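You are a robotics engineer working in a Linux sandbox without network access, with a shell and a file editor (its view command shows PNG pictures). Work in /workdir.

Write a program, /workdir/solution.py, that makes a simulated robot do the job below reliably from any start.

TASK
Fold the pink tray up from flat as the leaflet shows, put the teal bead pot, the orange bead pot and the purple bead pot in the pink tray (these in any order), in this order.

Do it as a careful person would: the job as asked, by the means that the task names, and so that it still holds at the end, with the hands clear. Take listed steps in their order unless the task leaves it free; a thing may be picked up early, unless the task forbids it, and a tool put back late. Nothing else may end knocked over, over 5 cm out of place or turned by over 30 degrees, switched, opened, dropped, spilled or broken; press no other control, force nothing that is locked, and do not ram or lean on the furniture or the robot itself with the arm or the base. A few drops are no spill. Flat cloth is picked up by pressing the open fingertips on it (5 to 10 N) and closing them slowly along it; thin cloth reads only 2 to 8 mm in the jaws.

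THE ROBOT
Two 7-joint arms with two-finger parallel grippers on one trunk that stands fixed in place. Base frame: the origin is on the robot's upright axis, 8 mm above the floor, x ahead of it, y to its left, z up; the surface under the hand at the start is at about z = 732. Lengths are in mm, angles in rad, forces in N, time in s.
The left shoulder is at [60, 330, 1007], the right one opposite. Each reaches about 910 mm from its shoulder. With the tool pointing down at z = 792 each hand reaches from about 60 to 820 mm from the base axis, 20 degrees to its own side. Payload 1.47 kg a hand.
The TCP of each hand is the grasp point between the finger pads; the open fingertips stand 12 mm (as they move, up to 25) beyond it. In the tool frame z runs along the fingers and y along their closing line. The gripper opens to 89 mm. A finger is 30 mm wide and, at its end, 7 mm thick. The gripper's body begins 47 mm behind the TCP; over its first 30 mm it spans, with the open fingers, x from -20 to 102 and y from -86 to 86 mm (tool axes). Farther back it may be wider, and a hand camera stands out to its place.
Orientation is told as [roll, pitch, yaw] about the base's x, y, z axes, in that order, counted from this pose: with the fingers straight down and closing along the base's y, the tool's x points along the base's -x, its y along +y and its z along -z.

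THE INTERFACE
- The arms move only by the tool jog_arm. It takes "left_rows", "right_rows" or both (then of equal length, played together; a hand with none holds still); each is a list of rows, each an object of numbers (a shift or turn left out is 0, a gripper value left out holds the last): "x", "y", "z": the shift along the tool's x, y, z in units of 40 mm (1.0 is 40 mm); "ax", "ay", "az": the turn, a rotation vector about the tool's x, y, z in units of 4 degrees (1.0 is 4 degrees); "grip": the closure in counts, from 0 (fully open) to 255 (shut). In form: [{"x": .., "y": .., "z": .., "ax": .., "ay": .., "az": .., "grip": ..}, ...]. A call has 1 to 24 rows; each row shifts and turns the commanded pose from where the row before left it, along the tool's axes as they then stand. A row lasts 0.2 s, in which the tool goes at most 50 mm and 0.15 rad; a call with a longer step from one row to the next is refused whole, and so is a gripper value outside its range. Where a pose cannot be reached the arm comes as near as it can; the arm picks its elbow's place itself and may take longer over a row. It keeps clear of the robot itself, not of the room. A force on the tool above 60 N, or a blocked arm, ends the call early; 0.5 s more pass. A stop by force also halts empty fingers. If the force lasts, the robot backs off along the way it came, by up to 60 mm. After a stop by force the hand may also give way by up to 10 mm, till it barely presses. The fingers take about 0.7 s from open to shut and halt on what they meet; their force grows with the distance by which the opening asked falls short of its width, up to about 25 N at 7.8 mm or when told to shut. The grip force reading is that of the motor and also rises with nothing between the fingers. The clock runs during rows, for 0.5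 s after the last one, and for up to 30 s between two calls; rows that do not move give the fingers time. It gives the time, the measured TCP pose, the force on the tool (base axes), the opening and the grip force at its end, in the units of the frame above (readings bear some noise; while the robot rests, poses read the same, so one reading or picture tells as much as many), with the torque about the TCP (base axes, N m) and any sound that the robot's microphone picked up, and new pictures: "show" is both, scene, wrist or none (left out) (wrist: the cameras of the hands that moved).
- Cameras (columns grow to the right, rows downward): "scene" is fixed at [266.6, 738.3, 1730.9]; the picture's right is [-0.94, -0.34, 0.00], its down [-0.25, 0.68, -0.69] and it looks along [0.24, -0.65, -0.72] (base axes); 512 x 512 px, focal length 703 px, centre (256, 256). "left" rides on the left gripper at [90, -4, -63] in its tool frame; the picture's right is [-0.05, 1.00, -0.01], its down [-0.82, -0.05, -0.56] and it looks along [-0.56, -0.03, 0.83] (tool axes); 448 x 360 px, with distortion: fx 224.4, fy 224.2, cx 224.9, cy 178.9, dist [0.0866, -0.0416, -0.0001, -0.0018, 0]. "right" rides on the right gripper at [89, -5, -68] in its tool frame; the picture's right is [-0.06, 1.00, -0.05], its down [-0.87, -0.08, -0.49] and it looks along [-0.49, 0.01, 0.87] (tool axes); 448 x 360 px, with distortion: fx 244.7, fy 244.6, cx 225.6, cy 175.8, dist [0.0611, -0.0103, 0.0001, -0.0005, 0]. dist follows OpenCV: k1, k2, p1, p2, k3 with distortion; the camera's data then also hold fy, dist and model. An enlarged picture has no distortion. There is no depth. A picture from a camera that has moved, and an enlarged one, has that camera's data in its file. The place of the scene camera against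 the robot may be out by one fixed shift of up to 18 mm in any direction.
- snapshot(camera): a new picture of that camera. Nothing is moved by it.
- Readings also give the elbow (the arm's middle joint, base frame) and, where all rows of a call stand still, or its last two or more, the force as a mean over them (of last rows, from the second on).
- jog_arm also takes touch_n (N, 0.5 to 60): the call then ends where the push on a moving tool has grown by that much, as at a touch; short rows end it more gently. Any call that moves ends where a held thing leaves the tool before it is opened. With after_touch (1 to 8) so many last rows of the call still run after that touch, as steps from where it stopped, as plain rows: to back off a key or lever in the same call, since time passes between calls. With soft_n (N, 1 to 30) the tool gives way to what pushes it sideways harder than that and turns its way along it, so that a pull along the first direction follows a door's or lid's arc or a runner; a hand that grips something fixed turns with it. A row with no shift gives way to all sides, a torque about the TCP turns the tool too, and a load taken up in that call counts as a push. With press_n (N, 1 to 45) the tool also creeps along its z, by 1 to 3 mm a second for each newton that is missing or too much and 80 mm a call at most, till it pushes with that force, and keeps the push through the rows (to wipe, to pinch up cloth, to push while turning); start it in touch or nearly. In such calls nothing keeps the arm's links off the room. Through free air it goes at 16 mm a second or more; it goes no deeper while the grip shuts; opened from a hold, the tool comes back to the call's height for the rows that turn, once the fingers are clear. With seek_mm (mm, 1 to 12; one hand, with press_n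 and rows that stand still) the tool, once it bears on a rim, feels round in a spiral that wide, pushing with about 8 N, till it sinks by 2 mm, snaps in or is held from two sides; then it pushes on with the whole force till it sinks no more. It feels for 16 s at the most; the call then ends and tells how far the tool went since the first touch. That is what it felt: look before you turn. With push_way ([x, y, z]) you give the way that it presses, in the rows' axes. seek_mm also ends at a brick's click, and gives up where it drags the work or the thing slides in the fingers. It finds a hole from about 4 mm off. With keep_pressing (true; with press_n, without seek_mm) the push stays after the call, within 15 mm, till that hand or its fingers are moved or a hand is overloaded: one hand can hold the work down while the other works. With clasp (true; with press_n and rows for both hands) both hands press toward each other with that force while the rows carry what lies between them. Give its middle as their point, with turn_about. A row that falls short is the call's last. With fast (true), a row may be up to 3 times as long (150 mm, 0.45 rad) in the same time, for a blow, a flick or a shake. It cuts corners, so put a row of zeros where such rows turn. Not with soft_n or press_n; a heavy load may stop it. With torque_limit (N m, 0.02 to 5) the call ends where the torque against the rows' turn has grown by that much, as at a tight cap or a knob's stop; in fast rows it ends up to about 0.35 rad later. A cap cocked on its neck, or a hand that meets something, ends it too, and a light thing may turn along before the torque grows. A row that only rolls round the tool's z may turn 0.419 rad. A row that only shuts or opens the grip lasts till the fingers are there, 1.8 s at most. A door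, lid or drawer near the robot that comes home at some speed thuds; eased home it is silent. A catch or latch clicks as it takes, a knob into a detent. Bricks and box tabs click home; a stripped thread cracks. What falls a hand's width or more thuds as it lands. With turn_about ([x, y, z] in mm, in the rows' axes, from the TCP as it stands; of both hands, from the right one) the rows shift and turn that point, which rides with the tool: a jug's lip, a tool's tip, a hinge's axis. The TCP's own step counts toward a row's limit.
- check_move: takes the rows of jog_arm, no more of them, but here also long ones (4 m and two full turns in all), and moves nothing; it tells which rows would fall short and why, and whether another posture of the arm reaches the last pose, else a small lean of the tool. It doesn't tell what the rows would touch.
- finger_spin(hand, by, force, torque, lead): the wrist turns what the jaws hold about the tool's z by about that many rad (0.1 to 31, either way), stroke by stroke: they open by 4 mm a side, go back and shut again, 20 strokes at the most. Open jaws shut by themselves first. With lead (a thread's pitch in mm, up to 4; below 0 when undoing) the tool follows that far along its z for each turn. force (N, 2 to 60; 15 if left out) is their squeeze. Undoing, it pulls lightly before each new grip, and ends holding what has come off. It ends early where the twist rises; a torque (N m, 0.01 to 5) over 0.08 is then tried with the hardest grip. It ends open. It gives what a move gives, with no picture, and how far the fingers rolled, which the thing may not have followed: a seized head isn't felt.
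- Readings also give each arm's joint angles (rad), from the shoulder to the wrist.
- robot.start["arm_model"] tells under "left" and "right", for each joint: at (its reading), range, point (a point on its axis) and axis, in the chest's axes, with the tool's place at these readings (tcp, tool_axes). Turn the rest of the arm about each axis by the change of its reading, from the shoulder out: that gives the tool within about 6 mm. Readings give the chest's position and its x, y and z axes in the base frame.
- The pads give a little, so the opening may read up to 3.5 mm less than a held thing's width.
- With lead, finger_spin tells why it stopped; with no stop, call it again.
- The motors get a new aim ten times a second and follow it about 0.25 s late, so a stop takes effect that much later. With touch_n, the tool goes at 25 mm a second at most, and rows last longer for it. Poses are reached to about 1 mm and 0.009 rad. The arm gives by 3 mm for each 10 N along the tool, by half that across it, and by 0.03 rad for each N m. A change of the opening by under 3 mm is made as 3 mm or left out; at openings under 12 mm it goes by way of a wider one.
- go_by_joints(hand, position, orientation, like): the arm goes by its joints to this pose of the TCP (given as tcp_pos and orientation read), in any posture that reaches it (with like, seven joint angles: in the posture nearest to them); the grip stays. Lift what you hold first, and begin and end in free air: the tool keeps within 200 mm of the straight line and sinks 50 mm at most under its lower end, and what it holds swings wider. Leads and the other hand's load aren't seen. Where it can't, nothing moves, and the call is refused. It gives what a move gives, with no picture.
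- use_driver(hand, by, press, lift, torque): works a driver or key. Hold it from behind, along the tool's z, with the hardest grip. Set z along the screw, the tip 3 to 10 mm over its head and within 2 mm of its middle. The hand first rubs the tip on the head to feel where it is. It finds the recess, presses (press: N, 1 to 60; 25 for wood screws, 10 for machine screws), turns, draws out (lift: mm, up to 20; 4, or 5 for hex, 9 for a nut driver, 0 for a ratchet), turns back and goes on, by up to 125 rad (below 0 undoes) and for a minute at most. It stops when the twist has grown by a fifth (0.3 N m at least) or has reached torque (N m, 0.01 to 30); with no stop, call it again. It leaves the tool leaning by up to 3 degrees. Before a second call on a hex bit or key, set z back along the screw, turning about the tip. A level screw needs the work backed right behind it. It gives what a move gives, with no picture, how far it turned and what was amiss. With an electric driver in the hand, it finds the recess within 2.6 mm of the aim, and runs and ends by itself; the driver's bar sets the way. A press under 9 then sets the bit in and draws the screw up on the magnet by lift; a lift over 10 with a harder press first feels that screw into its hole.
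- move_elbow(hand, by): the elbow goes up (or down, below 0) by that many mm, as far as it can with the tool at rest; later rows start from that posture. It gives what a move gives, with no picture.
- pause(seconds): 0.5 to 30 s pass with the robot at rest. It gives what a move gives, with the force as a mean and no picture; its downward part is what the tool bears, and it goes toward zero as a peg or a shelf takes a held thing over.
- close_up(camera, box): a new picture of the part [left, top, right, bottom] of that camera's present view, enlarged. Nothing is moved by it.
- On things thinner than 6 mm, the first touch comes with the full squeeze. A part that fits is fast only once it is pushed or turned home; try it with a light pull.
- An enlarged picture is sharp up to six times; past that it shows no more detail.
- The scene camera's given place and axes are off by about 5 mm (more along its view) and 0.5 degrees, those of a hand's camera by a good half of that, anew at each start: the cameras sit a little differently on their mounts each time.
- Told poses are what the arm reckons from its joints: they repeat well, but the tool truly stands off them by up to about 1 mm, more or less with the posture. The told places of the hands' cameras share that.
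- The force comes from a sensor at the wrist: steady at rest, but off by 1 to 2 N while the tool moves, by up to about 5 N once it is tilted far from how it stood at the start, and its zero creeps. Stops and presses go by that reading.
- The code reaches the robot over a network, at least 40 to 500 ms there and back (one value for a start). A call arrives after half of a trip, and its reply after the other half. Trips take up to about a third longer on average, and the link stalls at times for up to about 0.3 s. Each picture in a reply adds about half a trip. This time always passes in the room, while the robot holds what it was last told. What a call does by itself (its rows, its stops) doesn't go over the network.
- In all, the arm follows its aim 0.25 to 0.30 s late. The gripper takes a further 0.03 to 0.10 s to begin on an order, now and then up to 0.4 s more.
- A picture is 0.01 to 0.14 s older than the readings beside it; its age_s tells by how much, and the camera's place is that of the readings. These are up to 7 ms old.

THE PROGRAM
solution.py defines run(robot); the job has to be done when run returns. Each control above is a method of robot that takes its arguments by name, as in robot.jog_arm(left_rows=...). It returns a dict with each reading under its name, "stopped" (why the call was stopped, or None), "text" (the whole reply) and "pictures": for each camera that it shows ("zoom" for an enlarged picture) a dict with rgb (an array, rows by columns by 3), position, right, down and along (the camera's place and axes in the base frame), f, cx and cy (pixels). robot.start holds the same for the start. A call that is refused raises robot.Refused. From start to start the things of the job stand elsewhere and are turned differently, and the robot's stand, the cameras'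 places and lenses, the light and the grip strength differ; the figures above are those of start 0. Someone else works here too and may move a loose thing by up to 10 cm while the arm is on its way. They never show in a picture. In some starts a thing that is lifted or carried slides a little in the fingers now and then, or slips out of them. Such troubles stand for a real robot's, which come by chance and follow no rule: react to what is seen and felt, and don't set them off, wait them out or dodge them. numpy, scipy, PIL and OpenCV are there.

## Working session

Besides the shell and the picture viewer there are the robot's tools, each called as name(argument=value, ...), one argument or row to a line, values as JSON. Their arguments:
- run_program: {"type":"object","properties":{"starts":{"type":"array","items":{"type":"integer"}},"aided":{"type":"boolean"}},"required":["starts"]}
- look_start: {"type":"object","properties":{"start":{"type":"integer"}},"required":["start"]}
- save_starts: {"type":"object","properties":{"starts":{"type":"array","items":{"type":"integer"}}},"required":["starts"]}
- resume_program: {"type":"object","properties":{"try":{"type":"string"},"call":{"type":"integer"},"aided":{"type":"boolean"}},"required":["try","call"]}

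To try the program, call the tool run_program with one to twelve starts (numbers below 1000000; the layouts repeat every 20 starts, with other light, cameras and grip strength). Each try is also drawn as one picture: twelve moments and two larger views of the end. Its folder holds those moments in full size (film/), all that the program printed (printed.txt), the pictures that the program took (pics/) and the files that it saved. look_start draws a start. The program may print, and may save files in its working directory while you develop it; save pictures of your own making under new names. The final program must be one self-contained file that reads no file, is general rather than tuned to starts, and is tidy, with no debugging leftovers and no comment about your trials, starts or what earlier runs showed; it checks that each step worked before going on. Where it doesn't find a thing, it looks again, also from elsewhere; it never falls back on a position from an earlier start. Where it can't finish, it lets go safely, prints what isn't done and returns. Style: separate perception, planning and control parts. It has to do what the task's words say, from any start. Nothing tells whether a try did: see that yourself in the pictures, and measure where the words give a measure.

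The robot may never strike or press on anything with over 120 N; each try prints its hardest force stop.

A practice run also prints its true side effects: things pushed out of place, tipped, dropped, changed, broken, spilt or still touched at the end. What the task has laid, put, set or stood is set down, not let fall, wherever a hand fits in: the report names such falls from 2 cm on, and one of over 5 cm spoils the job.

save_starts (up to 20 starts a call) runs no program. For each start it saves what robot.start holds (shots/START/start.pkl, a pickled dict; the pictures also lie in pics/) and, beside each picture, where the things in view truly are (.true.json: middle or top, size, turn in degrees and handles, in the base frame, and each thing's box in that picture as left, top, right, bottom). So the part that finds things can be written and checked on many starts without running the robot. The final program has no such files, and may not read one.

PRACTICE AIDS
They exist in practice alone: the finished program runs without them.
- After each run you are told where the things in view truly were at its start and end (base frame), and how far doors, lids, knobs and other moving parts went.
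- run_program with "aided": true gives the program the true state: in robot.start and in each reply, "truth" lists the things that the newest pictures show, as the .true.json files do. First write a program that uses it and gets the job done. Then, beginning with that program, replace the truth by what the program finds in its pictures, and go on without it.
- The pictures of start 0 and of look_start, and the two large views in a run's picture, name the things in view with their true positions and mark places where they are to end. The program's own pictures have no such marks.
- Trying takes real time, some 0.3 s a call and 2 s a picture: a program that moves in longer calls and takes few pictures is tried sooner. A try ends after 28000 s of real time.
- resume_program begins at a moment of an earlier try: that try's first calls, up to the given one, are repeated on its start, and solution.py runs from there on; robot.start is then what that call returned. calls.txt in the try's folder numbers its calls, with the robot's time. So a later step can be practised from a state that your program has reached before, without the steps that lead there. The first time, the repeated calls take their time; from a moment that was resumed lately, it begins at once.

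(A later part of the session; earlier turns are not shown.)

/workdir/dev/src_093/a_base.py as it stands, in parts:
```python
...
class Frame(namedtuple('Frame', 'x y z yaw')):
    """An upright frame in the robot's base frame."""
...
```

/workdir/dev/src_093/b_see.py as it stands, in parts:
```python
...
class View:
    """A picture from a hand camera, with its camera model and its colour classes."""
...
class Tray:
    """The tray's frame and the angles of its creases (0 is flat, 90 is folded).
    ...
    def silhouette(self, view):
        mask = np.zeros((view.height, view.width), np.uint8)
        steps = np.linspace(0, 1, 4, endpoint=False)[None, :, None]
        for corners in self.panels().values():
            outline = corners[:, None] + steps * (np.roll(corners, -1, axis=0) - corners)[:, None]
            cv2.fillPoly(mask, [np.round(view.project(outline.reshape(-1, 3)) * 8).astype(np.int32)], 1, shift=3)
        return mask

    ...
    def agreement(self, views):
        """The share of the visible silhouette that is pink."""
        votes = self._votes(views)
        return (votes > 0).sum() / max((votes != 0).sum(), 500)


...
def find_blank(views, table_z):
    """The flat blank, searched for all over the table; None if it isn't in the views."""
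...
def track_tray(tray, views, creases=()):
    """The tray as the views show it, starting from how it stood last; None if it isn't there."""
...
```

```bash
cd /workdir && cat src/d_plan.py
```

```text
# ======================================================================================
# Planning: poses and paths of the hands
# ======================================================================================

def upright(heading):
    """The tool's axes with the fingers straight down and the camera standing out toward heading."""
    return rot_z(heading) @ rot_x(180)


def heading_of(pose):
    return bearing_of(pose.R[:, 0])


def fingertips(width=0.0):
    """The point between the fingertips, in the tool's axes."""
    return vec(0, 0, np.interp(width, [0, 18.6, 44, 68, OPEN], [24.7, 25.3, 23.9, 19.7, 12.5]))


def place(frame, point, axes, width=None, tool_point=None):
    """The pose that puts a point of the tool, by default the fingertips, on a point of the frame."""
    axes = rot_z(frame.yaw) @ axes
    tool_point = fingertips(width or 0) if tool_point is None else tool_point
    return Pose(frame.to_base(point) - axes @ tool_point, axes, width)


def raised(pose, by):
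    return pose._replace(p=pose.p + vec(0, 0, by))


def backed(pose, by):
    return pose._replace(p=pose.p - by * pose.R[:, 2])


def close(pose, other, distance):
    return np.linalg.norm(pose.p - other.p) < distance and np.allclose(pose.R, other.R, atol=0.12)


class Segment:
    """A straight move of a hand, in which its camera never swings past its own shoulder."""

    def __init__(self, hand, start, end):
        self.start, self.end = start, end
        self.headings = [wrap(heading_of(pose) + 35 * hand) - 35 * hand for pose in (start, end)]
        self.lean, last_lean = (pose.R @ upright(heading).T for pose, heading in zip((start, end), self.headings))
        self.turn = Rotation.from_matrix(last_lean @ self.lean.T).as_rotvec()

    def rows_needed(self, step):
        turn = abs(self.headings[1] - self.headings[0]) + np.degrees(np.linalg.norm(self.turn))
        return int(np.ceil(max(np.linalg.norm(self.end.p - self.start.p) / step, turn / min(step / 2, 7.5), 1)))

    def at(self, share):
        heading = self.headings[0] + share * (self.headings[1] - self.headings[0])
        axes = Rotation.from_rotvec(share * self.turn).as_matrix() @ self.lean @ upright(heading)
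        return Pose(self.start.p + share * (self.end.p - self.start.p), axes, self.end.width)


HOME = {RIGHT: Pose(vec(450, -230, 1120), upright(-90), OPEN), LEFT: Pose(vec(470, 300, 1120), upright(90), OPEN)}


def posture(hand, pose):
    """Rough joint angles for a pose, with the elbow up and the wrist unwound.

    With the hand near its shoulder the elbow leans straight back, not out toward the room's walls.
    """
    wrist = pose.p - 250 * pose.R[:, 2] - SHOULDER * (1, hand, 1)
    bearing = bearing_of(wrist)
    stretched, folded = vec(-hand * bearing - 10, 15, 10, 115), vec(-5, -25, 5 - hand * bearing, 150)
    arm = stretched + np.interp(np.hypot(*wrist[:2]), (350, 400), (1, 0)) * (folded - stretched)
    return np.radians([*arm, 0, 55, hand * wrap(heading_of(pose) - bearing)])


class ArmModel:
    """The chain of an arm's joints."""

    def __init__(self, start, hand):
        model = start['arm_model'][NAME[hand]]
        self.rest, self.points, self.axes, self.tcp = (np.array(model[key]) for key in ('at', 'point', 'axis', 'tcp'))
        self.tool_axes, self.chest = np.transpose(model['tool_axes']), vec(*start['chest position'])

    def forward(self, angles):
        """The tool's pose, and how it shifts and turns with each joint."""
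        turn, shift, points, axes = np.eye(3), self.chest, [], []
        for point, axis, angle in zip(self.points, self.axes, angles - self.rest):
            points.append(turn @ point + shift)
            axes.append(turn @ axis)
            turn = turn @ Rotation.from_rotvec(angle * axis).as_matrix()
            shift = points[-1] - turn @ point
        tool = Pose(turn @ self.tcp + shift, turn @ self.tool_axes)
        return tool, np.cross(axes, tool.p - points).T, np.transpose(axes)

    def refine(self, angles, goal):
        """The joint angles near these that reach the goal, with the upper arm's twist kept."""
        for _ in range(20):
            tool, shifts, turns = self.forward(angles)
            error = np.r_[(goal.p - tool.p) / 300, Rotation.from_matrix(goal.R @ tool.R.T).as_rotvec()]
            slope = np.vstack([shifts / 300, turns]) * (1, 1, 0, 1, 1, 1, 1)
            step = slope.T @ np.linalg.solve(slope @ slope.T + 1e-3 * np.eye(6), error)
            angles = angles + step / max(1, np.abs(step).max() / 0.3)
        return angles


def survey_poses(frame, swing):
    """Both cameras over the blank; swing turns them from outward (90) through forward (0)."""
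    x = min(frame.x - 30 + 110 * cos(swing), 590)
    return {hand: Pose(vec(x, frame.y + (150 + 20 * sin(swing)) * hand, frame.z + 250), upright(swing * hand), OPEN)
            for hand in HANDS}


def lookout(frame, hand, height=170):
    """Where a hand waits over its end of the tray, with the whole tray in view."""
    return place(frame, (0, 140 * hand, height), upright(90 * hand), OPEN)


def base_pose(frame, height):
    """The left hand's shut fingers over the blank's base."""
    return place(frame._replace(yaw=0), (0, 40, height), upright(90), 0)


def notch_pose(frame, hand, diagonal, height, slack=0.0):
    """Shut fingers in the notch between an ear and the end flap, on the blank's diagonal (1 or -1)."""
    point = (hand * diagonal * (63 + slack), hand * (149 + slack), height)
    return place(frame, point, rot_x(6 * hand) @ upright(-90 * hand), 0, fingertips() + vec(FINGER_HALF, 0, 0))


class Peel:
    """The right hand walks its fingers under the near edge and turns the blank up like a page.

    The left hand meanwhile pins the far wall, whose crease is the page's spine.
    """
    Y, WIDTH, SPAN, SHOVE = -50.0, 50.0, 2 * WALL_X + WALL, 15.0
    FIRST, SECOND = vec(FINGER_HALF, -27, 23), vec(FINGER_HALF, 27, 23)      # leading corners of the fingers

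    def __init__(self, frame):
        self.frame = frame

    def pin(self, height):
        return place(self.frame, (93, self.Y, height), rot_y(15) @ upright(90), 0)

    def first(self, lift, advance, roll=0.0, skew=0.0):
        point = (WALL_X - self.SPAN + advance, self.Y + 27, lift)
        return place(self.frame, point, rot_z(skew) @ rot_x(roll) @ upright(0), self.WIDTH, self.FIRST)

    def second(self, lift, advance, roll, skew, lean, depth=7.5):
        point = (WALL_X - np.sqrt(self.SPAN ** 2 - lift ** 2) + advance, self.Y - 27, lift)
        axes = rot_y(-lean) @ rot_z(skew) @ rot_x(roll) @ upright(0)
        return place(self.frame, point, axes, self.WIDTH, self.SECOND - vec(0, 0, depth))

    def butt(self):
        """The first finger comes against the card's edge."""
        return [self.first(-0.7, advance, -0.5, -2.5) for advance in (-4, 3)]

    def walk(self):
        """The first finger drags the edge up; the second takes it over and leans under it.

        Friction carries the edge, so the hand keeps shoving the blank on under the pin.
        """
        drag = np.linspace((-0.7, 3, -0.5, -2.5), (9, 6.6, 8, -2.5), 7)[1:]
        hand_over = [(9, 7.3, 8, -1.2), (9, 8, 8, 0), (9, 8, 8, 1.2), (9, 8, 8, 2.5)]
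        scoop = np.linspace((9, 10.4, 8, 2.5, 0), (38, self.SHOVE, 0, 2.5, 35), 9)[1:]
        return [self.first(*step) for step in (*drag, *hand_over)] + [self.second(*step) for step in scoop]

    def turn(self):
        """Up, back down, and out from under the edge."""
        steps = [(15, 0, 35, 7.5), (25, -2, 42, 9), (35, -2, 45, 14), (48, -2, 42, 18), (58, -2, 42, 18),
                 (72, -2, 42, 18), (55, -2, 42, 18), (35, -2, 42, 14), (28, -33, 35, 14)]
        return [self.second(self.SPAN * sin(angle), self.SHOVE + advance, 0, 0, lean, depth)
                for angle, advance, lean, depth in steps]


class WallGrip:
    """A hand's grip on its long wall: the left hand has the far wall, the right hand the near one."""
    Y, DEPTH = 55.0, 24.0

    def __init__(self, frame, hand, tilt, heading):
        """The hand tilts toward its own end of the tray, in the plane of the wall."""
        self.frame, self.hand = frame, hand
        self.axes = rot_x(-tilt * hand) @ upright(heading)

    def at(self, angle, depth=DEPTH, width=None, page=0.0):
        """The fingertips that far from the crease, on a wall at that angle to the table."""
        swing = 2 * WALL_X * vec(1 - cos(page), 0, sin(page))
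        crease = vec(self.hand * WALL_X, self.hand * self.Y, CARD / 2) + swing
        axes = rot_y(self.hand * (90 - angle)) @ self.axes
        return place(self.frame, crease, axes, width, fingertips() + vec(0, 0, depth))

    def approach(self, angle, steepness, width, page=0.0):
        """Onto the wall's top edge and on to the grip, with the hand no flatter than steepness."""
        grip = self.at(max(angle, steepness), width=width, page=page)
        on_edge = self.at(angle, WALL, page=page)
        on_edge = grip._replace(p=on_edge.p + (on_edge.R - grip.R) @ fingertips())
        return [backed(on_edge, 45), on_edge, grip]

    def swing(self, start, end):
        return [self.at(angle) for angle in np.linspace(start, end, int(abs(end - start) / 7) + 2)]

    def tipped(self, angle, pitch):
        """The grip with the tray tipped up about the flap's tip at this hand's end, plus what the tray sags."""
        pose, pivot = self.at(angle), self.frame.to_base((0, self.hand * (END_Y + FLAP), 0))
        turn = rot_z(self.frame.yaw) @ rot_x(-self.hand * pitch) @ rot_z(-self.frame.yaw)
        return raised(Pose(pivot + turn @ (pose.p - pivot), turn @ pose.R), 1.2 * pitch)


def ear_path(tray, wall, end, sweep):
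    """Shut fingers come down outside an ear and push it round by sweep."""
    crease = vec(wall * (WALL_X + 38 * cos(tray['wall', wall])), end * EAR_Y, 27)
    first, axes = max(tray['ear', wall, end], 0), rot_x(-10 * end) @ upright(90 * end)
    path = []
    for angle in [first - 20, *np.linspace(first, sweep, 16)]:
        along, outward = vec(-wall * sin(angle), end * cos(angle), 0), vec(wall * cos(angle), end * sin(angle), 0)
        standoff = np.abs(outward) @ vec(11, FINGER_HALF, 0) + CARD / 2
        path.append(place(tray.frame, crease + 28 * along + standoff * outward, axes, 0))
    return path


class EndFold:
    """The moves that fold an end. They are laid out in a section whose x points into the tray."""
    PITCHES = np.linspace(0, 9, 7)   # the tray is tipped up through these, so that a hand gets under the flap

    def __init__(self, frame, end):
        self.section, self.end = frame.turned(-90 * end), end

    def _scoop(self, x, z, lean, pitch=0.0):
        """The leading corners of both fingers at a point, counted from the crease of the tipped tray."""
        crease = vec(-END_Y, 0, 0) + (2 * END_Y + FLAP) * vec(1 - cos(pitch), 0, sin(pitch))
        return place(self.section, crease + (x, 0, z), rot_y(-lean) @ upright(0), 50, vec(FINGER_HALF, 0, 23))

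    def _behind_outer_wall(self, angle, lean, pitch=0.0):
        return self._scoop(-40 * cos(angle) - CARD / 2, 40 * sin(angle), lean, pitch)

    def reach_under(self):
        """Under the flap of the tipped tray, and in past the top creases, which may be the softer ones."""
        steps = ((-116, 55, 33), (-113, -12, 33), (-88, -12, 33), (-80, 5, 40), (-70, 21, 45), (-42, 1, 45))
        return [self._scoop(*step, self.PITCHES[-1]) for step in steps]

    def prop(self):
        """Bears the outer wall while the tray comes down again."""
        return [self._behind_outer_wall(40 - 4 * pitch, 45, pitch) for pitch in self.PITCHES[::-1]]

    def stand_up(self):
        """Pushes the outer wall upright, and comes away again."""
        steps = ((50, 42), (60, 38), (70, 34), (80, 30), (90, 30), (90, 30), (70, 34), (45, 42))
        return [self._behind_outer_wall(*step) for step in steps] + [self._scoop(-95, 40, 33)]

    def _inner_finger(self, x, z, width, lean=0.0, depth=0.0):
        """The pad of the finger nearer the tray's middle at a point of the section."""
        pad = fingertips(width) + vec(0, self.end * width / 2, -depth)
        return place(self.section, (x, 0, z), rot_y(-lean) @ upright(90 * self.end), width, pad)

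    def push_upright(self, rest):
        """Shut fingers come down outside the flap and carry its tip up from the angle of rest."""
        def under_tip(angle, standoff=0.0):
            depth = min(8 + 0.3 * angle, FLAP * sin(angle) - 3)
            x = -END_Y - (FLAP + 4) * cos(angle) - 3 - 0.15 * depth - standoff
            return self._inner_finger(x, FLAP * sin(angle), 0, np.interp(angle, (30, 80), (20, 0)), depth)

        outside = under_tip(rest, 20)
        return [raised(outside, 55), outside] + [under_tip(angle) for angle in np.linspace(rest, 90, 8)]

    def _over_rim(self, steps):
        return [self._inner_finger(x - END_Y, z + WALL + CARD / 2, width) for x, z, width in steps]

    def push_rim(self):
        """Pushes the flap over right beside its two creases; from farther out, only the softer one would bend."""
        return self._over_rim([(-3, 13, 0), (1, 11.5, 0), (4, 9, 0), (5.5, 6, 0), (6, 6, 20), (6, 6, 20), (8, 3, 20),
                               (9.5, 0, 20)])

    def press_rim(self):
        """Presses the flap down just inside the ears."""
        return self._over_rim([(9.5, -8, 20)] * 3 + [(10, 4, 20)])

    def gather(self):
        """The outer finger stands up an end that was rolled before and has sprung open."""
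        steps = [(-46, 95, 84), (-46, 22, 84), (-16, 30, 84)] + [(-6, 43, width) for width in range(84, 41, -6)]
        return [self._inner_finger(x - END_Y + width, z, width) for x, z, width in steps]

    def roll(self):
        """One finger rolls the inner wall down over the ears while the other backs the outer wall."""
        path = []
        for angle in (165, 180, 195, 210, 220, 230, 240, 250, 260):
            distance = np.interp(angle, (180, 250), (31, 35))
            x = RIM - distance * cos(angle) - CARD / 2 * sin(angle)
            z = WALL + distance * sin(angle) + CARD / 2 * (1 - cos(angle))
            path.append(self._inner_finger(x - END_Y, z, x + (8 if angle < 200 else 2)))
        return path

    def astride(self, inset, height, width):
        """The fingers on both sides of the end, their middle inset from its crease."""
        return place(self.section, (inset - END_Y, 0, height), upright(90 * self.end), width, fingertips())


def ear_clamp(frame, angle, lift):
    """The left fingertips over the top edges of the left ears, with the far wall at that angle.

    As the wall rises they also draw its ear in, which would else press the end flap down.
    """
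    inset, height = 18.0, 43.3
    x, z = WALL_X + height * cos(angle) - inset * sin(angle), CARD / 2 + height * sin(angle) + inset * cos(angle)
    half_width = WALL_X - inset
    return place(frame, (x - half_width, EAR_Y + 0.25 * (90 - angle), z + lift), upright(90), 2 * half_width)


def bear_down(frame, clamp):
    """From the light hold on the left ears to a firm one, though not so hard that the fingers splay.

    The ears are drawn in first, or they would press the end flap down.
    """
    return [clamp._replace(p=clamp.p + rot_z(frame.yaw) @ vec(0, -draw, -depth))
            for draw, depth in ((0, 0), (3, 1), (3, 7.5))]
```

```bash
cd /workdir && cat src/e_plan.py; cat dev/final.sh dev/mk.sh dev/ed.py dev/state.py dev/x18.py
```

```text
def blank_outline():
    """Points round the flat blank."""
    quarter = [(104.5, 0), (104.5, 60), (102, 123), (88, 148), (54, 191), (0, 191)]
    half = quarter + [(-x, y) for x, y in quarter[::-1]]
    return np.array([(x, y, 0) for x, y in half] + [(-x, -y, 0) for x, y in half])


def shortfall(needed, room):
    return np.maximum(needed - room, 0)


def choose_workplace(table, frame):
    """A place for folding that both hands reach well, with room round it for the leaning hands."""
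    room = ([(190, y, 0) for y in range(-100, 161, 40)]
            + [(x, y, 0) for x in range(-120, 121, 20) for y in (-235, -205, -175, -140, 180, 220)])
    footing = [(-122, -100, 0), (-112, 150, 0)]
    x, y = np.meshgrid(np.arange(360, 621, 4.0), np.arange(0, 281, 4.0))
    shifts = np.stack([x.ravel(), y.ravel(), np.zeros(x.size)], -1)
    options = []
    for yaw in range(-12, 13, 2):
        turned = Frame(0, 0, frame.z, yaw)
        cost = (shortfall(0, table.to_things(turned.to_base(room) + shifts[:, None])).max(axis=1) * 10
                + shortfall(0, table.to_edge(turned.to_base(footing) + shifts[:, None])).max(axis=1) * 20
                + np.linalg.norm(shifts[:, :2] - (470, 60), axis=1) + 2 * abs(yaw))
        options.append((cost.min(), Frame(*shifts[cost.argmin(), :2], frame.z, yaw)))
    return min(options)[1]


def plan_slide(table, start, goal):
    """The diagonal to hold the blank by, and the frames to slide it through, clear of other things."""
    def cost(diagonal, frames):
        total = 0.0
        for first, last in zip([start] + frames, frames):
            for values in np.linspace(first, last, 8):
                frame = Frame(*values)
                fingers = frame.to_base([(hand * diagonal * 70, hand * y, 0) for hand in HANDS for y in (152, 182)])
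                risk = (shortfall(12, table.to_things(frame.to_base(blank_outline()))).max()
                        + shortfall(25, table.to_things(fingers)).max()
                        + 2 * shortfall(10, table.to_edge(fingers)).max())
                total += (1 + risk ** 2 / 4) * (first.gap(last) + 10)
        return total

    change = np.subtract(goal, start)
    options = [(diagonal, [Frame(*(start + change * (x, y, 0, turn) + vec(0, detour, 0, 0))), goal])
               for diagonal, x, y, turn, detour in product((1, -1), (0, 0.5, 1), (0.5, 1), (0, 0.5, 1), (0, 40))]
    return min(options, key=lambda option: cost(*option))


def board_end(board, frame):
    """A frame on the end of the board that is nearer the tray, with its x along the board."""
    way = board.axis * np.sign((board.middle - frame.origin) @ board.axis)
    return Frame(*(board.middle - board.half_length * way), bearing_of(way))


def pull_from_under(board, frame):
    """Where the blank is clear of the board when it is drawn out along it; None if it is clear now."""
    if not board:
        return None
    end = board_end(board, frame)
    flaps = [(x, y, 0) for x in range(-56, 57, 8) for y in (-193, -170, -147, 147, 170, 193)]
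    depth, across, _ = end.from_base(frame.to_base(np.vstack([flaps, blank_outline()]))).T
    under = (depth > 0) & (np.abs(across) < board.half_width - 3)
    if not under.any():
        return None
    return frame._replace(yaw=end.yaw).shifted(-depth[under].max() - 15, 0)._replace(yaw=frame.yaw)


def board_pusher(end, standoff, height):
    """Both fingers side by side before the board's end."""
    return place(end, (-standoff, 0, height), upright(0), 36, fingertips(36) + vec(FINGER_HALF, 0, 0))


def draw_back(table, frame):
    """A place in easier reach, which the tray can have once no finger needs the table in front of it."""
    for distance in np.arange(min(frame.x - 470, 60), 0, -10):
        nearer = frame.shifted(-distance, 0)
        if table.to_things(nearer.to_base(blank_outline())).min() > 8:
            return nearer
    return frame


def filling_place(frame):
    """The tray drawn into the space that its right flap has left, till the right hand reaches all of it."""
    for distance in range(0, 91, 10):
        nearer = frame.shifted(0, -distance)
        if np.hypot(*(nearer.to_base((0, POT_SPACING, 0)) - SHOULDER * (1, RIGHT, 1))[:2]) < 680:
            break
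    return nearer


def watch_pose(frame):
    """Where the left hand keeps the tray in view while the right hand fills it."""
    return place(frame._replace(yaw=0), (-20, 340, 260), upright(90), OPEN)


def pot_pose(lid, heading, height, width=None):
    """The fingertips that high over the middle of a pot's lid."""
    return place(Frame(*lid, 0), (0, 0, height), upright(heading), width, fingertips(2 * POT_RADIUS))


def pot_lookouts(spot, wide):
    """Two poses from which the right hand's camera sees a spot well from different sides."""
    return [pot_pose(spot + vec(0, offset, 0), 90, height, 68)
            for offset, height in (((170, 200), (30, 230)) if wide else ((120, 110), (0, 90)))]


def pot_search_places(board, frame):
    """Spots to look for pots round, the likeliest first."""
    places = [frame.origin + vec(x, y, 0) for x, y in ((0, -200), (0, 0), (60, -380), (-100, -380))]
    return [board.middle] + places if board else places


def beyond_walls(frame, points):
    """How far points lie outside the folded tray; below zero, inside it."""
    return (np.abs(frame.from_base(points)[..., :2]) - (WALL_X, END_Y)).max(axis=-1)


def in_tray(frame, lid):
    return beyond_walls(frame, lid) < -12


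def pot_heading(lid, others, frame, headings=(90, 105, 75, 120, 60, 135, 45, 30, 15, 0)):
    """The hand's heading for a pot, at which the fingers come down well away from other pots and the tray."""
    def room(heading):
        fingers = lid + np.array([(x, y, 0) for x in (-15, 0, 15) for y in (-42, -28, 28, 42)]) @ upright(heading).T
        to_walls = beyond_walls(frame, fingers)
        to_pots = [np.linalg.norm((fingers - other)[:, :2], axis=1).min() - POT_RADIUS for other in others]
        return min(18, *to_pots, *(-to_walls if in_tray(frame, lid) else to_walls))
    return max(headings, key=room)


def free_place(frame, lids):
    """Where the next pot's lid is to come: in a row along the tray, or else wherever there is room."""
    row = POT_SPACING * vec(1, 0, -1, 0.5, -0.5)
    places = frame.to_base([(x, y, CARD + POT_HEIGHT) for x in (0, -14, 14) for y in row])
    return max(places, key=lambda place: min([np.linalg.norm((place - lid)[:2]) for lid in lids] + [50]))


def pot_circuit(spot, height):
    """Poses from which the right hand's camera sees a spot of the table from three sides."""
    return [pot_pose(spot, heading, height, OPEN) for heading in (-70, 50, 170)]


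def righting_place(table, frame):
    """A spot beside the tray with room for the right hand to tip a fallen pot onto its foot."""
    def cost(spot):
        fingers = spot + np.array([(x, y, 0) for x in (-25, 25) for y in (-42, 0, 42)])
        body = spot + np.array([(-65, -85, 0), (-65, 85, 0), (135, -30, 0), (135, 30, 0)])
        return (3 * shortfall(5, table.to_things(fingers)).max() + shortfall(0, table.to_things(body)).max()
                + 3 * shortfall(20, table.to_edge(fingers)).max()
                + 3 * shortfall(5, beyond_walls(frame, np.vstack([fingers, body]))).max()
                + 0.1 * np.linalg.norm(frame.from_base(spot) - (0, -185, 0)))
    return min(frame.to_base(table_grid((-100, 101), (-240, -139), 0, 10.0).reshape(-1, 3)), key=cost)


def laying_path(pot, berth, others, frame):
    """Takes a fallen pot across or by its faces, and brings it over the berth with its lid away from the robot."""
    bearing = bearing_of(pot.axis)
    heading = pot_heading(pot.middle, others, frame, [wrap(bearing + turn - 55, 180) + 55 for turn in (0, 90)])
    return [pot_pose(pot.middle, heading, -8), pot_pose(vec(*pot.middle[:2], frame.z), heading, 70),
            pot_pose(berth, heading - bearing, 70)]


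def tipping_path(pot):
    """Takes a pot across with the hand leaning one way, and leans it the other way, so that its far side comes up."""
    frame, pads = Frame(*pot.middle, bearing_of(pot.axis)), fingertips(2 * POT_RADIUS) - (0, 0, 6)
    return [place(frame, (0, 0, lift), rot_y(-lean) @ upright(0), None, pads)
            for lean, lift in ((-28, 0), (-28, 20), (55, 20))]

#!/bin/bash
cd /workdir; python3 - <<'P'
import glob,re
s='\n\n\n'.join(open(f).read().strip('\n') for f in sorted(glob.glob('src/*.py')))+'\n'
s=re.sub(r'\n{4,}','\n\n\n',s)
open('solution.py','w').write(s)
import ast,collections
t=ast.parse(s); words=collections.Counter(re.findall(r'\w+',s))
names=[n.name for n in ast.walk(t) if isinstance(n,(ast.FunctionDef,ast.ClassDef))]+[n.id for n in ast.walk(t) if isinstance(n,ast.Name) and isinstance(n.ctx,ast.Store)]+[n.attr for n in ast.walk(t) if isinstance(n,ast.Attribute) and isinstance(n.ctx,ast.Store)]+[a.asname or a.name for n in ast.walk(t) if isinstance(n,(ast.Import,ast.ImportFrom)) for a in n.names]
print('unused:',sorted({n for n in names if words[n]<2}),'lines',s.count('\n'),'longest',max(map(len,s.split('\n'))))
P
python3 -c "import solution"; python3 -m pyflakes solution.py 2>/dev/null; md5sum solution.py
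#!/bin/bash
cd /workdir; cat src/*.py dev/tail.py "$@" > solution.py; python3 -c "import solution"
class Ed:
    def __init__(s,n):
        import glob; s.p=glob.glob(f'/workdir/src/{n}_*.py')[0]; s.s=open(s.p).read()
    def rep(s,a,b):
        assert s.s.count(a)==1,(s.s.count(a),a); s.s=s.s.replace(a,b); open(s.p,'w').write(s.s); return s
    def between(s,a,b,new):
        assert s.s.count(a)==1,(s.s.count(a),a); i=s.s.index(a); j=s.s.index(b,i) if b else len(s.s); s.s=s.s[:i]+new+s.s[j:]; open(s.p,'w').write(s.s); return s
import sys,pickle,numpy as np
exec(''.join(open('/workdir/src/'+f).read() for f in ('a_base.py','b_see.py')))
log=pickle.load(open(f'/workdir/runs/{sys.argv[1]}/views.pkl','rb')); n=int(sys.argv[2]); M={}
T=[l for l in log if l[0]=='track']; l=[l for l in T if l[1]<=n][-1]
T0=T
if len(sys.argv)>3: T=[l for l in pickle.load(open(f'/workdir/runs/{sys.argv[3]}/views.pkl','rb')) if l[0]=='track']
two=[x for x in T if len(x[4])==2][-1]
M={h:two[4][i][1].tolist() for i,h in enumerate(HANDS)}
if two[4][0][0]['f']!=[x for x in T if len(x[4])==2][0][4][0][0]['f']: M={-h:m for h,m in M.items()}
tr=track_tray(Tray(Frame(*l[2]),l[3]),[View(p,m) for p,m in l[4]],l[5])
open('/workdir/dev/st.py','w').write('STATE='+repr(dict(frame=[float(x) for x in tr.frame],angles={k:float(v) for k,v in tr.angles.items()},mounts=M,board=T[-1][6].get('pot board',{'centre':[0,0,0]})['centre']))+'\n')
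_br=Job.bend_rim
def _bend(self,end,fold):
    _br(self,end,fold)
    if end==RIGHT:
        for h in HANDS: self.arms.view(h)
        print('  ',SPY.n,'SLID',SPY.state(self.tray),'FL',self.arms.reading['left_ft_force'])
Job.bend_rim=_bend
_sq=Job.squeeze_end
def _squeeze(self,end,fold):
    a=self.arms; print('  ',SPY.n,'ROLLED',a.pose(end).p-a.aim[end].p,a.width(end)); _sq(self,end,fold)
Job.squeeze_end=_squeeze
_pr=EndFold.push_rim
def _push(self):
    if self.end==RIGHT: print('   FIRM',SPY.last['left_ft_force'],SPY.last['left_grip_width'])
    return _pr(self)
EndFold.push_rim=_push
```

```bash
cd /workdir && cat dev/tail.py; ls runs/094_start1157/pics | head -70 | tr '\n' ' '; cat runs/094_start1157/pics/$(ls runs/094_start1157/pics | grep json | tail -1); echo; head -c 1500 runs/094_start1157/calls.txt; cat dev/mont.py
```

```text
import pickle,traceback,functools
np.set_printoptions(precision=1,suppress=True,linewidth=200)
MODEL={'left': {'at': [0.85539, -0.22218, -0.3721, 2.06438, -0.08343, 1.28578, -2.62532], 'range': [[-3.05433, 3.05433], [-2.02458, 2.05949], [-3.05433, 3.05433], [-0.05236, 3.15905], [-3.05433, 3.05433], [-1.65806, 3.10669], [-3.05433, 3.05433]], 'point': [[60.0, 330.0, 0.0], [60.0, 330.0, 0.0], [17.7, 378.7, 285.8], [63.3, 355.2, 296.6], [371.4, 188.2, 274.3], [371.4, 188.2, 274.3], [437.5, 150.8, 177.3]], 'axis': [[0.0, 0.0, -1.0], [0.7549, 0.6559, 0.0], [0.1445, -0.1663, -0.9754], [0.4706, 0.8787, -0.0801], [-0.835, 0.4729, 0.2813], [0.4928, 0.8702, -0.0001], [0.0002, 0.0, 1.0]], 'slides': [False, False, False, False, False, False, False], 'tcp': [437.5, 150.8, 27.5], 'tool_axes': [[-1.0, -0.0009, 0.0002], [-0.0009, 1.0, 0.0], [-0.0002, 0.0, -1.0]]}, 'right': {'at': [-1.29818, -0.23719, 1.11945, 2.11848, 0.23527, 1.13883, 2.851], 'range':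 [[-3.05433, 3.05433], [-2.02458, 2.05949], [-3.05433, 3.05433], [-0.05236, 3.15905], [-3.05433, 3.05433], [-1.65806, 3.10669], [-3.05433, 3.05433]], 'point': [[60.0, -330.0, 0.0], [60.0, -330.0, 0.0], [41.5, -263.7, 284.8], [93.0, -272.4, 290.2], [426.4, -353.0, 215.3], [426.4, -353.0, 215.3], [499.3, -374.7, 118.3]], 'axis': [[0.0, 0.0, 1.0], [0.963, 0.2693, 0.0], [-0.0633, 0.2262, 0.972], [0.1845, 0.9598, -0.2114], [0.8703, -0.2595, -0.4186], [0.2858, 0.9583, 0.0002], [0.0002, 0.0002, -1.0]], 'slides': [False, False, False, False, False, False, False], 'tcp': [499.3, -374.7, -31.5], 'tool_axes': [[-1.0, -0.0008, -0.0002], [-0.0008, 1.0, 0.0002], [0.0002, 0.0002, -1.0]]}}
class Spy:
    def __init__(s,robot): s.r=robot; s.start={'arm_model':MODEL,**robot.start}; s.Refused=robot.Refused; s.n=0; s.ey=(0,0); s.T={}; s.pots=[]; s.log=[]
    def __getattr__(s,k):
        def call(**kw):
            r=getattr(s.r,k)(**kw); s.n+=1; s.last=r
            if k=='snapshot':
                for t in r.get('truth') or []: t['n']=s.n; s.T[t['name']]=t
                s.full=[t for t in r.get('truth') or [] if t['name']=='bead pot']
                s.pots=[t['centre'][:2]+[t['foot_top_z'][1]] for t in r.get('truth') or [] if t['name']=='bead pot']
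            if r.get('stopped') and 'as much as was asked' not in r['stopped']: print('  STOP',s.n,r['stopped'][:200])
            for l in r['text'].split('\n'):
                if re.search('sound|heard|click|thud|leant|out of reach|struck|knock',l): print('  SOUND',s.n,l[:90])
            if 'right_joint angles' in r:
                q=r['right_joint angles']; X=ArmModel(s.start,RIGHT).forward(np.array(q))[2][1,3]; m=round(min(r['right_elbow'][1]-110*X-45*np.sqrt(max(1-X*X,0)),-385+293*np.sin(q[1])*np.sin(q[0])))
                if k!='snapshot': s.log.append(('q',s.n,k,m,q,r['left_joint angles'],kw.get('hand'),kw.get('like'),r['right_tcp_pos']))
                if s.n>3: s.ey=min(s.ey,(m,s.n))
            return r
        return call
    def state(s,tray):
        t=s.T.get('pink tray')
        if not t: return ''
        F=Frame(*t['centre'][:2],tray.frame.z,t['yaw']%180-90); flip=-1 if abs(wrap(t['yaw']+90))>90 else 1
        out=[]
        for k,v in s.T.items():
            if 'now' in v and v['n']>=s.n-1 and abs(v['now'])>1.5:
                e='RL'[(1 if 'left' in k else -1)*flip>0] if 'left' in k or 'right' in k else ''
                w='nf'[(1 if 'back' in k else -1)*flip>0] if 'back' in k or 'front' in k else ''
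                out.append(('e' if 'ear' in k else 'o' if 'outer' in k else 'i' if 'inner' in k else 't' if 'top' in k else 'w')+w+e+'%.0f'%v['now'])
        return f"err{(np.array(tray.frame)-F)[[0,1,3]]} "+' '.join(sorted(out))
def short(tray):
    nm=lambda k:'p' if k=='page' else k[0][0]+('nf'[k[1]>0] if k[0] in('wall','ear') else '')+('RL'[k[-1]>0] if k[0]!='wall' else '')
    return lambda cr:' '.join(nm(k)+'%.0f'%tray[k] for k in cr)
_track=track_tray
def track_tray(tray,views,creases=()):
    r=_track(tray,views,creases); SPY.log.append(('track',SPY.n,tuple(tray.frame),tray.angles,[(v.picture,v.mount.copy()) for v in views],list(creases),dict(SPY.T)))
    print('  ',SPY.n,'see', 'NONE' if r is None else f"{np.array(r.frame)[[0,1,3]]} {r.agreement(views):.2f} {short(r)(creases)} | {SPY.state(r)}")
    return r
_lid=find_lid
def find_lid(colour,views,*a):
    r=_lid(colour,views,*a); SPY.log.append(('lid',SPY.n,colour,a,[(v.picture,v.mount.copy()) for v in views],SPY.pots))
    e=min((r-p for p in SPY.pots),key=np.linalg.norm) if r is not None and SPY.pots else ''
    print('  ',SPY.n,'lid',colour,r,e); return r
_pot=find_pot
LABEL=[None]
def find_pot(colour,views,table,board,*a):
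    r=_pot(colour,views,table,board,*a); SPY.log.append(('pot',SPY.n,colour,a,[(v.picture,v.mount.copy()) for v in views],SPY.full,LABEL[0],table.inset))
    t=min(SPY.full,key=lambda t:np.linalg.norm((r.middle if r else a[0])-t['centre'])) if SPY.full else None
    print('  ',SPY.n,'pot',colour,r and (str(r.middle),round(r.axis[2]),round(bearing_of(r.axis))),t and (t['centre'],t['foot_top_z'],t['yaw']),LABEL[0]); return r
_board=find_board
def find_board(*a):
    r=_board(*a); t=SPY.T.get('pot board'); print('  ',SPY.n,'board',r and (r.middle[:2],r.axis[:2],round(r.half_length),round(r.half_width)),t and t['centre']); return r
def traced(cls,name,res=False):
    f=getattr(cls,name)
    def g(self,*a,**k):
        if not res: print(SPY.n,name,*[x for x in a if isinstance(x,(int,str))])
        r=f(self,*a,**k)
        if res and (name!='grip' or a[1]==0): print("  ",SPY.n,name,getattr(a[0],"end",a[0]),np.round(r*1,1),SPY.state(self.tray) if name=="roll_end" else "")
        return r
    setattr(cls,name,g)
for n in "survey slide_blank turn_page crease_wall take_wall fold_ears raise_end square_walls free_blank close_end pack_pots pick_pot set_pot_down stand_pot shift_pot".split():
    if hasattr(Job,n): traced(Job,n)
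traced(Job,"roll_end",True); traced(Job,"press_tabs_home",True); traced(Job,'feel_level',True); traced(Arms,'grip',True)
_run=globals().get('run')
def run(robot):
    global SPY
    SPY=Spy(robot)
    try:
        if 'main' in globals(): main(SPY)
        elif _run: _run(SPY)
        else:
            job=Job(SPY)
            for name,step in job.steps(): step()
            print('DONE')
    except Exception as e:
        print('FAILED',SPY.n,repr(e),[f.name for f in traceback.extract_tb(e.__traceback__)][1:])
        for c in ('scene','left','right'): robot.snapshot(camera=c)
        r=robot.pause(seconds=.5); print(*[np.array(r[h+k]) for h in ('left','right') for k in ('_tcp_pos','_joint angles')])
    print('ELBOW',getattr(SPY,'ey',0))
    pickle.dump(SPY.log,open('views.pkl','wb'))
    print(' '*2500)

def resumed(robot):
    job=Job(robot); job.tray=Tray(Frame(*STATE['frame']),STATE['angles'])
    for h in HANDS: job.arms.mounts[h][:]=STATE['mounts'][h]
    job.board=Board(vec(*STATE['board']),vec(0,1,0),125,40)
    if 'table' in STATE:
        import zlib,base64; job.table=TableMap.__new__(TableMap); job.table.inset,job.table.distance,b=pickle.loads(zlib.decompress(base64.b64decode(STATE['table'])))
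        job.table.inset=np.array(job.table.inset,float); job.table.distance=np.array(job.table.distance,float); job.board=Board(vec(*b[0]),vec(*b[1]),*b[2:])
    return job
def peek(job,tag='',cam='scene',h=None):
    SPY.snapshot(camera=cam); a=job.arms
    print('  ',SPY.n,tag,SPY.state(job.tray),*([] if h is None else ['F',np.array(a.reading[NAME[h]+'_ft_force']),'e',a.pose(h).p-a.aim[h].p,'w',a.width(h)]))
def peeking(job):
    mv=job.arms.move
    def move(paths,**k):
        mv(paths,**k); h=list(paths)[-1]
        if 'step' in k:
            SPY.snapshot(camera=NAME[h]); a=job.arms; other='LR'[h>0]
            print('     ',SPY.n,' '.join(x for x in SPY.state(job.tray).split(' ') if other not in x),'F',np.array(a.reading[NAME[h]+'_ft_force']))
    job.arms.move=move
000_left.json 000_left.png 000_right.json 000_right.png 000_scene.json 000_scene.png 008_right.json 008_right.png 009_left.json 009_left.png 014_left.json 014_left.png 016_left.json 016_left.png 019_left.json 019_left.png 021_left.json 021_left.png 023_left.json 023_left.png 034_right.json 034_right.png 035_left.json 035_left.png 041_right.json 041_right.png 042_left.json 042_left.png 048_right.json 048_right.png 049_left.json 049_left.png 056_right.json 056_right.png 057_left.json 057_left.png 063_right.json 063_right.png 064_left.json 064_left.png 070_right.json 070_right.png 071_left.json 071_left.png 077_right.json 077_right.png 078_left.json 078_left.png 084_right.json 084_right.png 086_left.json 086_left.png 092_right.json 092_right.png 093_left.json 093_left.png {"position": [607.3, 211.1, 1065.4], "right": [-0.3701, -0.9248, 0.0885], "down": [-0.78, 0.3611, 0.5111], "along": [-0.5047, 0.1201, -0.855], "f": 201.2, "cx": 219.9, "cy": 181.4, "fy": 201.7, "dist": [0.1, -0.0358, -0.0016, 0.0017, 0],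 "model": "radial", "age_s": 0.033}
1 1.4 s jog_arm
2 7.2 s go_by_joints
3 13.2 s go_by_joints
4 14.4 s jog_arm
5 15.4 s jog_arm
6 15.7 s snapshot
7 16.1 s snapshot
8 18.0 s jog_arm
9 19.9 s go_by_joints
10 21.4 s jog_arm
11 21.6 s snapshot
12 23.3 s jog_arm
13 23.5 s snapshot
14 25.2 s jog_arm
15 25.4 s snapshot
16 27.1 s jog_arm
17 27.4 s snapshot
18 29.1 s jog_arm
19 29.4 s snapshot
20 31.1 s jog_arm
21 33.5 s jog_arm
22 37.7 s jog_arm
23 39.3 s jog_arm
24 41.5 s go_by_joints
25 43.7 s go_by_joints
26 46.0 s jog_arm
27 46.2 s snapshot
28 46.6 s snapshot
29 47.7 s jog_arm
30 49.9 s go_by_joints
31 51.9 s go_by_joints
32 52.9 s jog_arm
33 53.2 s snapshot
34 53.6 s snapshot
35 54.7 s jog_arm
36 56.7 s go_by_joints
37 58.8 s go_by_joints
38 59.7 s jog_arm
39 60.0 s snapshot
40 60.4 s snapshot
41 63.9 s jog_arm
42 67.1 s go_by_joints
43 70.1 s go_by_joints
44 71.1 s jog_arm
45 71.4 s snapshot
46 71.8 s snapshot
47 72.9 s jog_arm
48 75.0 s go_by_joints
49 77.0 s go_by_joints
50 78.0 s jog_arm
51 78.2 s snapshot
52 78.7 s snapshot
53 79.8 s jog_arm
54 81.8 s go_by_joints
55 83.8 s go_by_joints
56 84.8 s jog_arm
57 85.0 s snapshot
58 85.4 s snapshot
59 87.9 s jog_arm
60 91.0 s go_by_joints
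61 94.0 s go_by_joints
62 95.1 s jog_arm
63 95.4 s snapshot
64 95.8 s snapshot
65 96.9 s jog_arm
66 99.0 s go_by_joints
67 101.0 s go_by_joints
68 102.0 s jog_arm
69 102.2 s snapshot
70 102.6 s snapshot
71 103.7 s jog_arm
72 105.7 s go_by_joints
73 107.8 s go_by_joints
74 108.8 s jog_arm
75 109.0 s snapshot
76 109.4 s snapshot
77 import sys
from PIL import Image, ImageDraw
def mont(fs,out,cols=3,size=None):
    ims=[Image.open(f).convert('RGB') for f in fs]
    if size: ims=[i.resize((size,int(i.size[1]*size/i.size[0])),Image.LANCZOS) for i in ims]
    w=max(i.size[0] for i in ims);h=max(i.size[1] for i in ims)
    rows=(len(ims)+cols-1)//cols
    W=Image.new('RGB',(cols*w,rows*h))
    d=ImageDraw.Draw(W)
    for k,i in enumerate(ims):
        W.paste(i,((k%cols)*w,(k//cols)*h))
        d.text(((k%cols)*w+3,(k//cols)*h+3),fs[k].split('/')[-1],fill=(255,255,0))
    W.save(out)
if __name__=='__main__':
    mont(sys.argv[4:],sys.argv[1],int(sys.argv[2]),int(sys.argv[3]) or None)
```

```bash
cd /workdir && cat > dev/replay.py <<'E'
import sys,json,glob,numpy as np
from PIL import Image
exec(''.join(open(f).read() for f in sorted(glob.glob('/workdir/src/*.py'))))
np.set_printoptions(precision=1,suppress=True,linewidth=200)
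def load(run,name,mount=None):
    b=f'/workdir/runs/{run}/pics/{name}'
    p=json.load(open(b+'.json')); p['rgb']=np.array(Image.open(b+'.png').convert('RGB'))
    return View(p,np.zeros(6) if mount is None else mount)
def names(run): return [f.split('/')[-1][:-4] for f in sorted(glob.glob(f'/workdir/runs/{run}/pics/*.png')) if 'scene' not in f and '/000_' not in f]
def show(views,tray,out,cols=4):
    ims=[]
    for v in views:
        a=np.array(v.picture['rgb']).copy()
        if tray is not None:
            c,_=cv2.findContours(tray.silhouette(v),cv2.RETR_LIST,cv2.CHAIN_APPROX_NONE); cv2.drawContours(a,c,-1,(0,0,255),1)
        m=np.zeros_like(a); m[v.neutral]=(128,128,128); m[v.pink]=(255,100,150); m[v.wood]=(200,160,0); m[v.dark]=(0,0,80)
        ims+=[a,m]
    while len(ims)%cols: ims.append(np.zeros_like(ims[0]))
    Image.fromarray(np.vstack([np.hstack(ims[i:i+cols]) for i in range(0,len(ims),cols)])).save(out)
E
cat > dev/r1.py <<'E'
from replay import *
R='094_start1157'
v=[load(R,n) for n in ('008_right','009_left')]
t=find_blank(v,735.); print(np.array(t.frame),t.agreement(v),[t.agreement([x]) for x in v])
t0=t
for n in ('014_left','016_left','019_left','021_left','023_left'):
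    w=load(R,n); t=track_tray(t,[w]); print(n,np.array(t.frame),t.agreement([w]))
T=Tray(Frame(453,103,748.3,-27))
for pair in (('034_right','035_left'),('048_right','049_left')):
    w=[load(R,n) for n in pair]; r=track_tray(T,w); print(pair,r and np.array(r.frame),[T.agreement([x]) for x in w])
show(v+[load(R,n) for n in ('034_right','035_left','048_right','049_left')],T,'/tmp/a.png')
E
cd dev && python r1.py
```

```text
[457.8 105.2 755.8 -26.9] 0.9584863856334908 [np.float64(0.9680296377607025), np.float64(0.9514346547703538)]
014_left [461.4  99.3 755.8 -26.1] 0.9578294504712787
016_left [467.5 111.2 755.8 -26.7] 0.93900918981726
019_left [461.9  99.3 755.8 -26.2] 0.9584949048606728
021_left [467.5 111.2 755.8 -26.8] 0.9375502943543264
023_left [461.7  99.6 755.8 -26.2] 0.9575518709794328
('034_right', '035_left') [457.1 106.  748.3 -27.7] [np.float64(0.9698337292161521), np.float64(0.9436271318838693)]
('048_right', '049_left') [450.8  97.1 748.3 -26.6] [np.float64(0.9661209327921855), np.float64(0.9747503086073392)]
```

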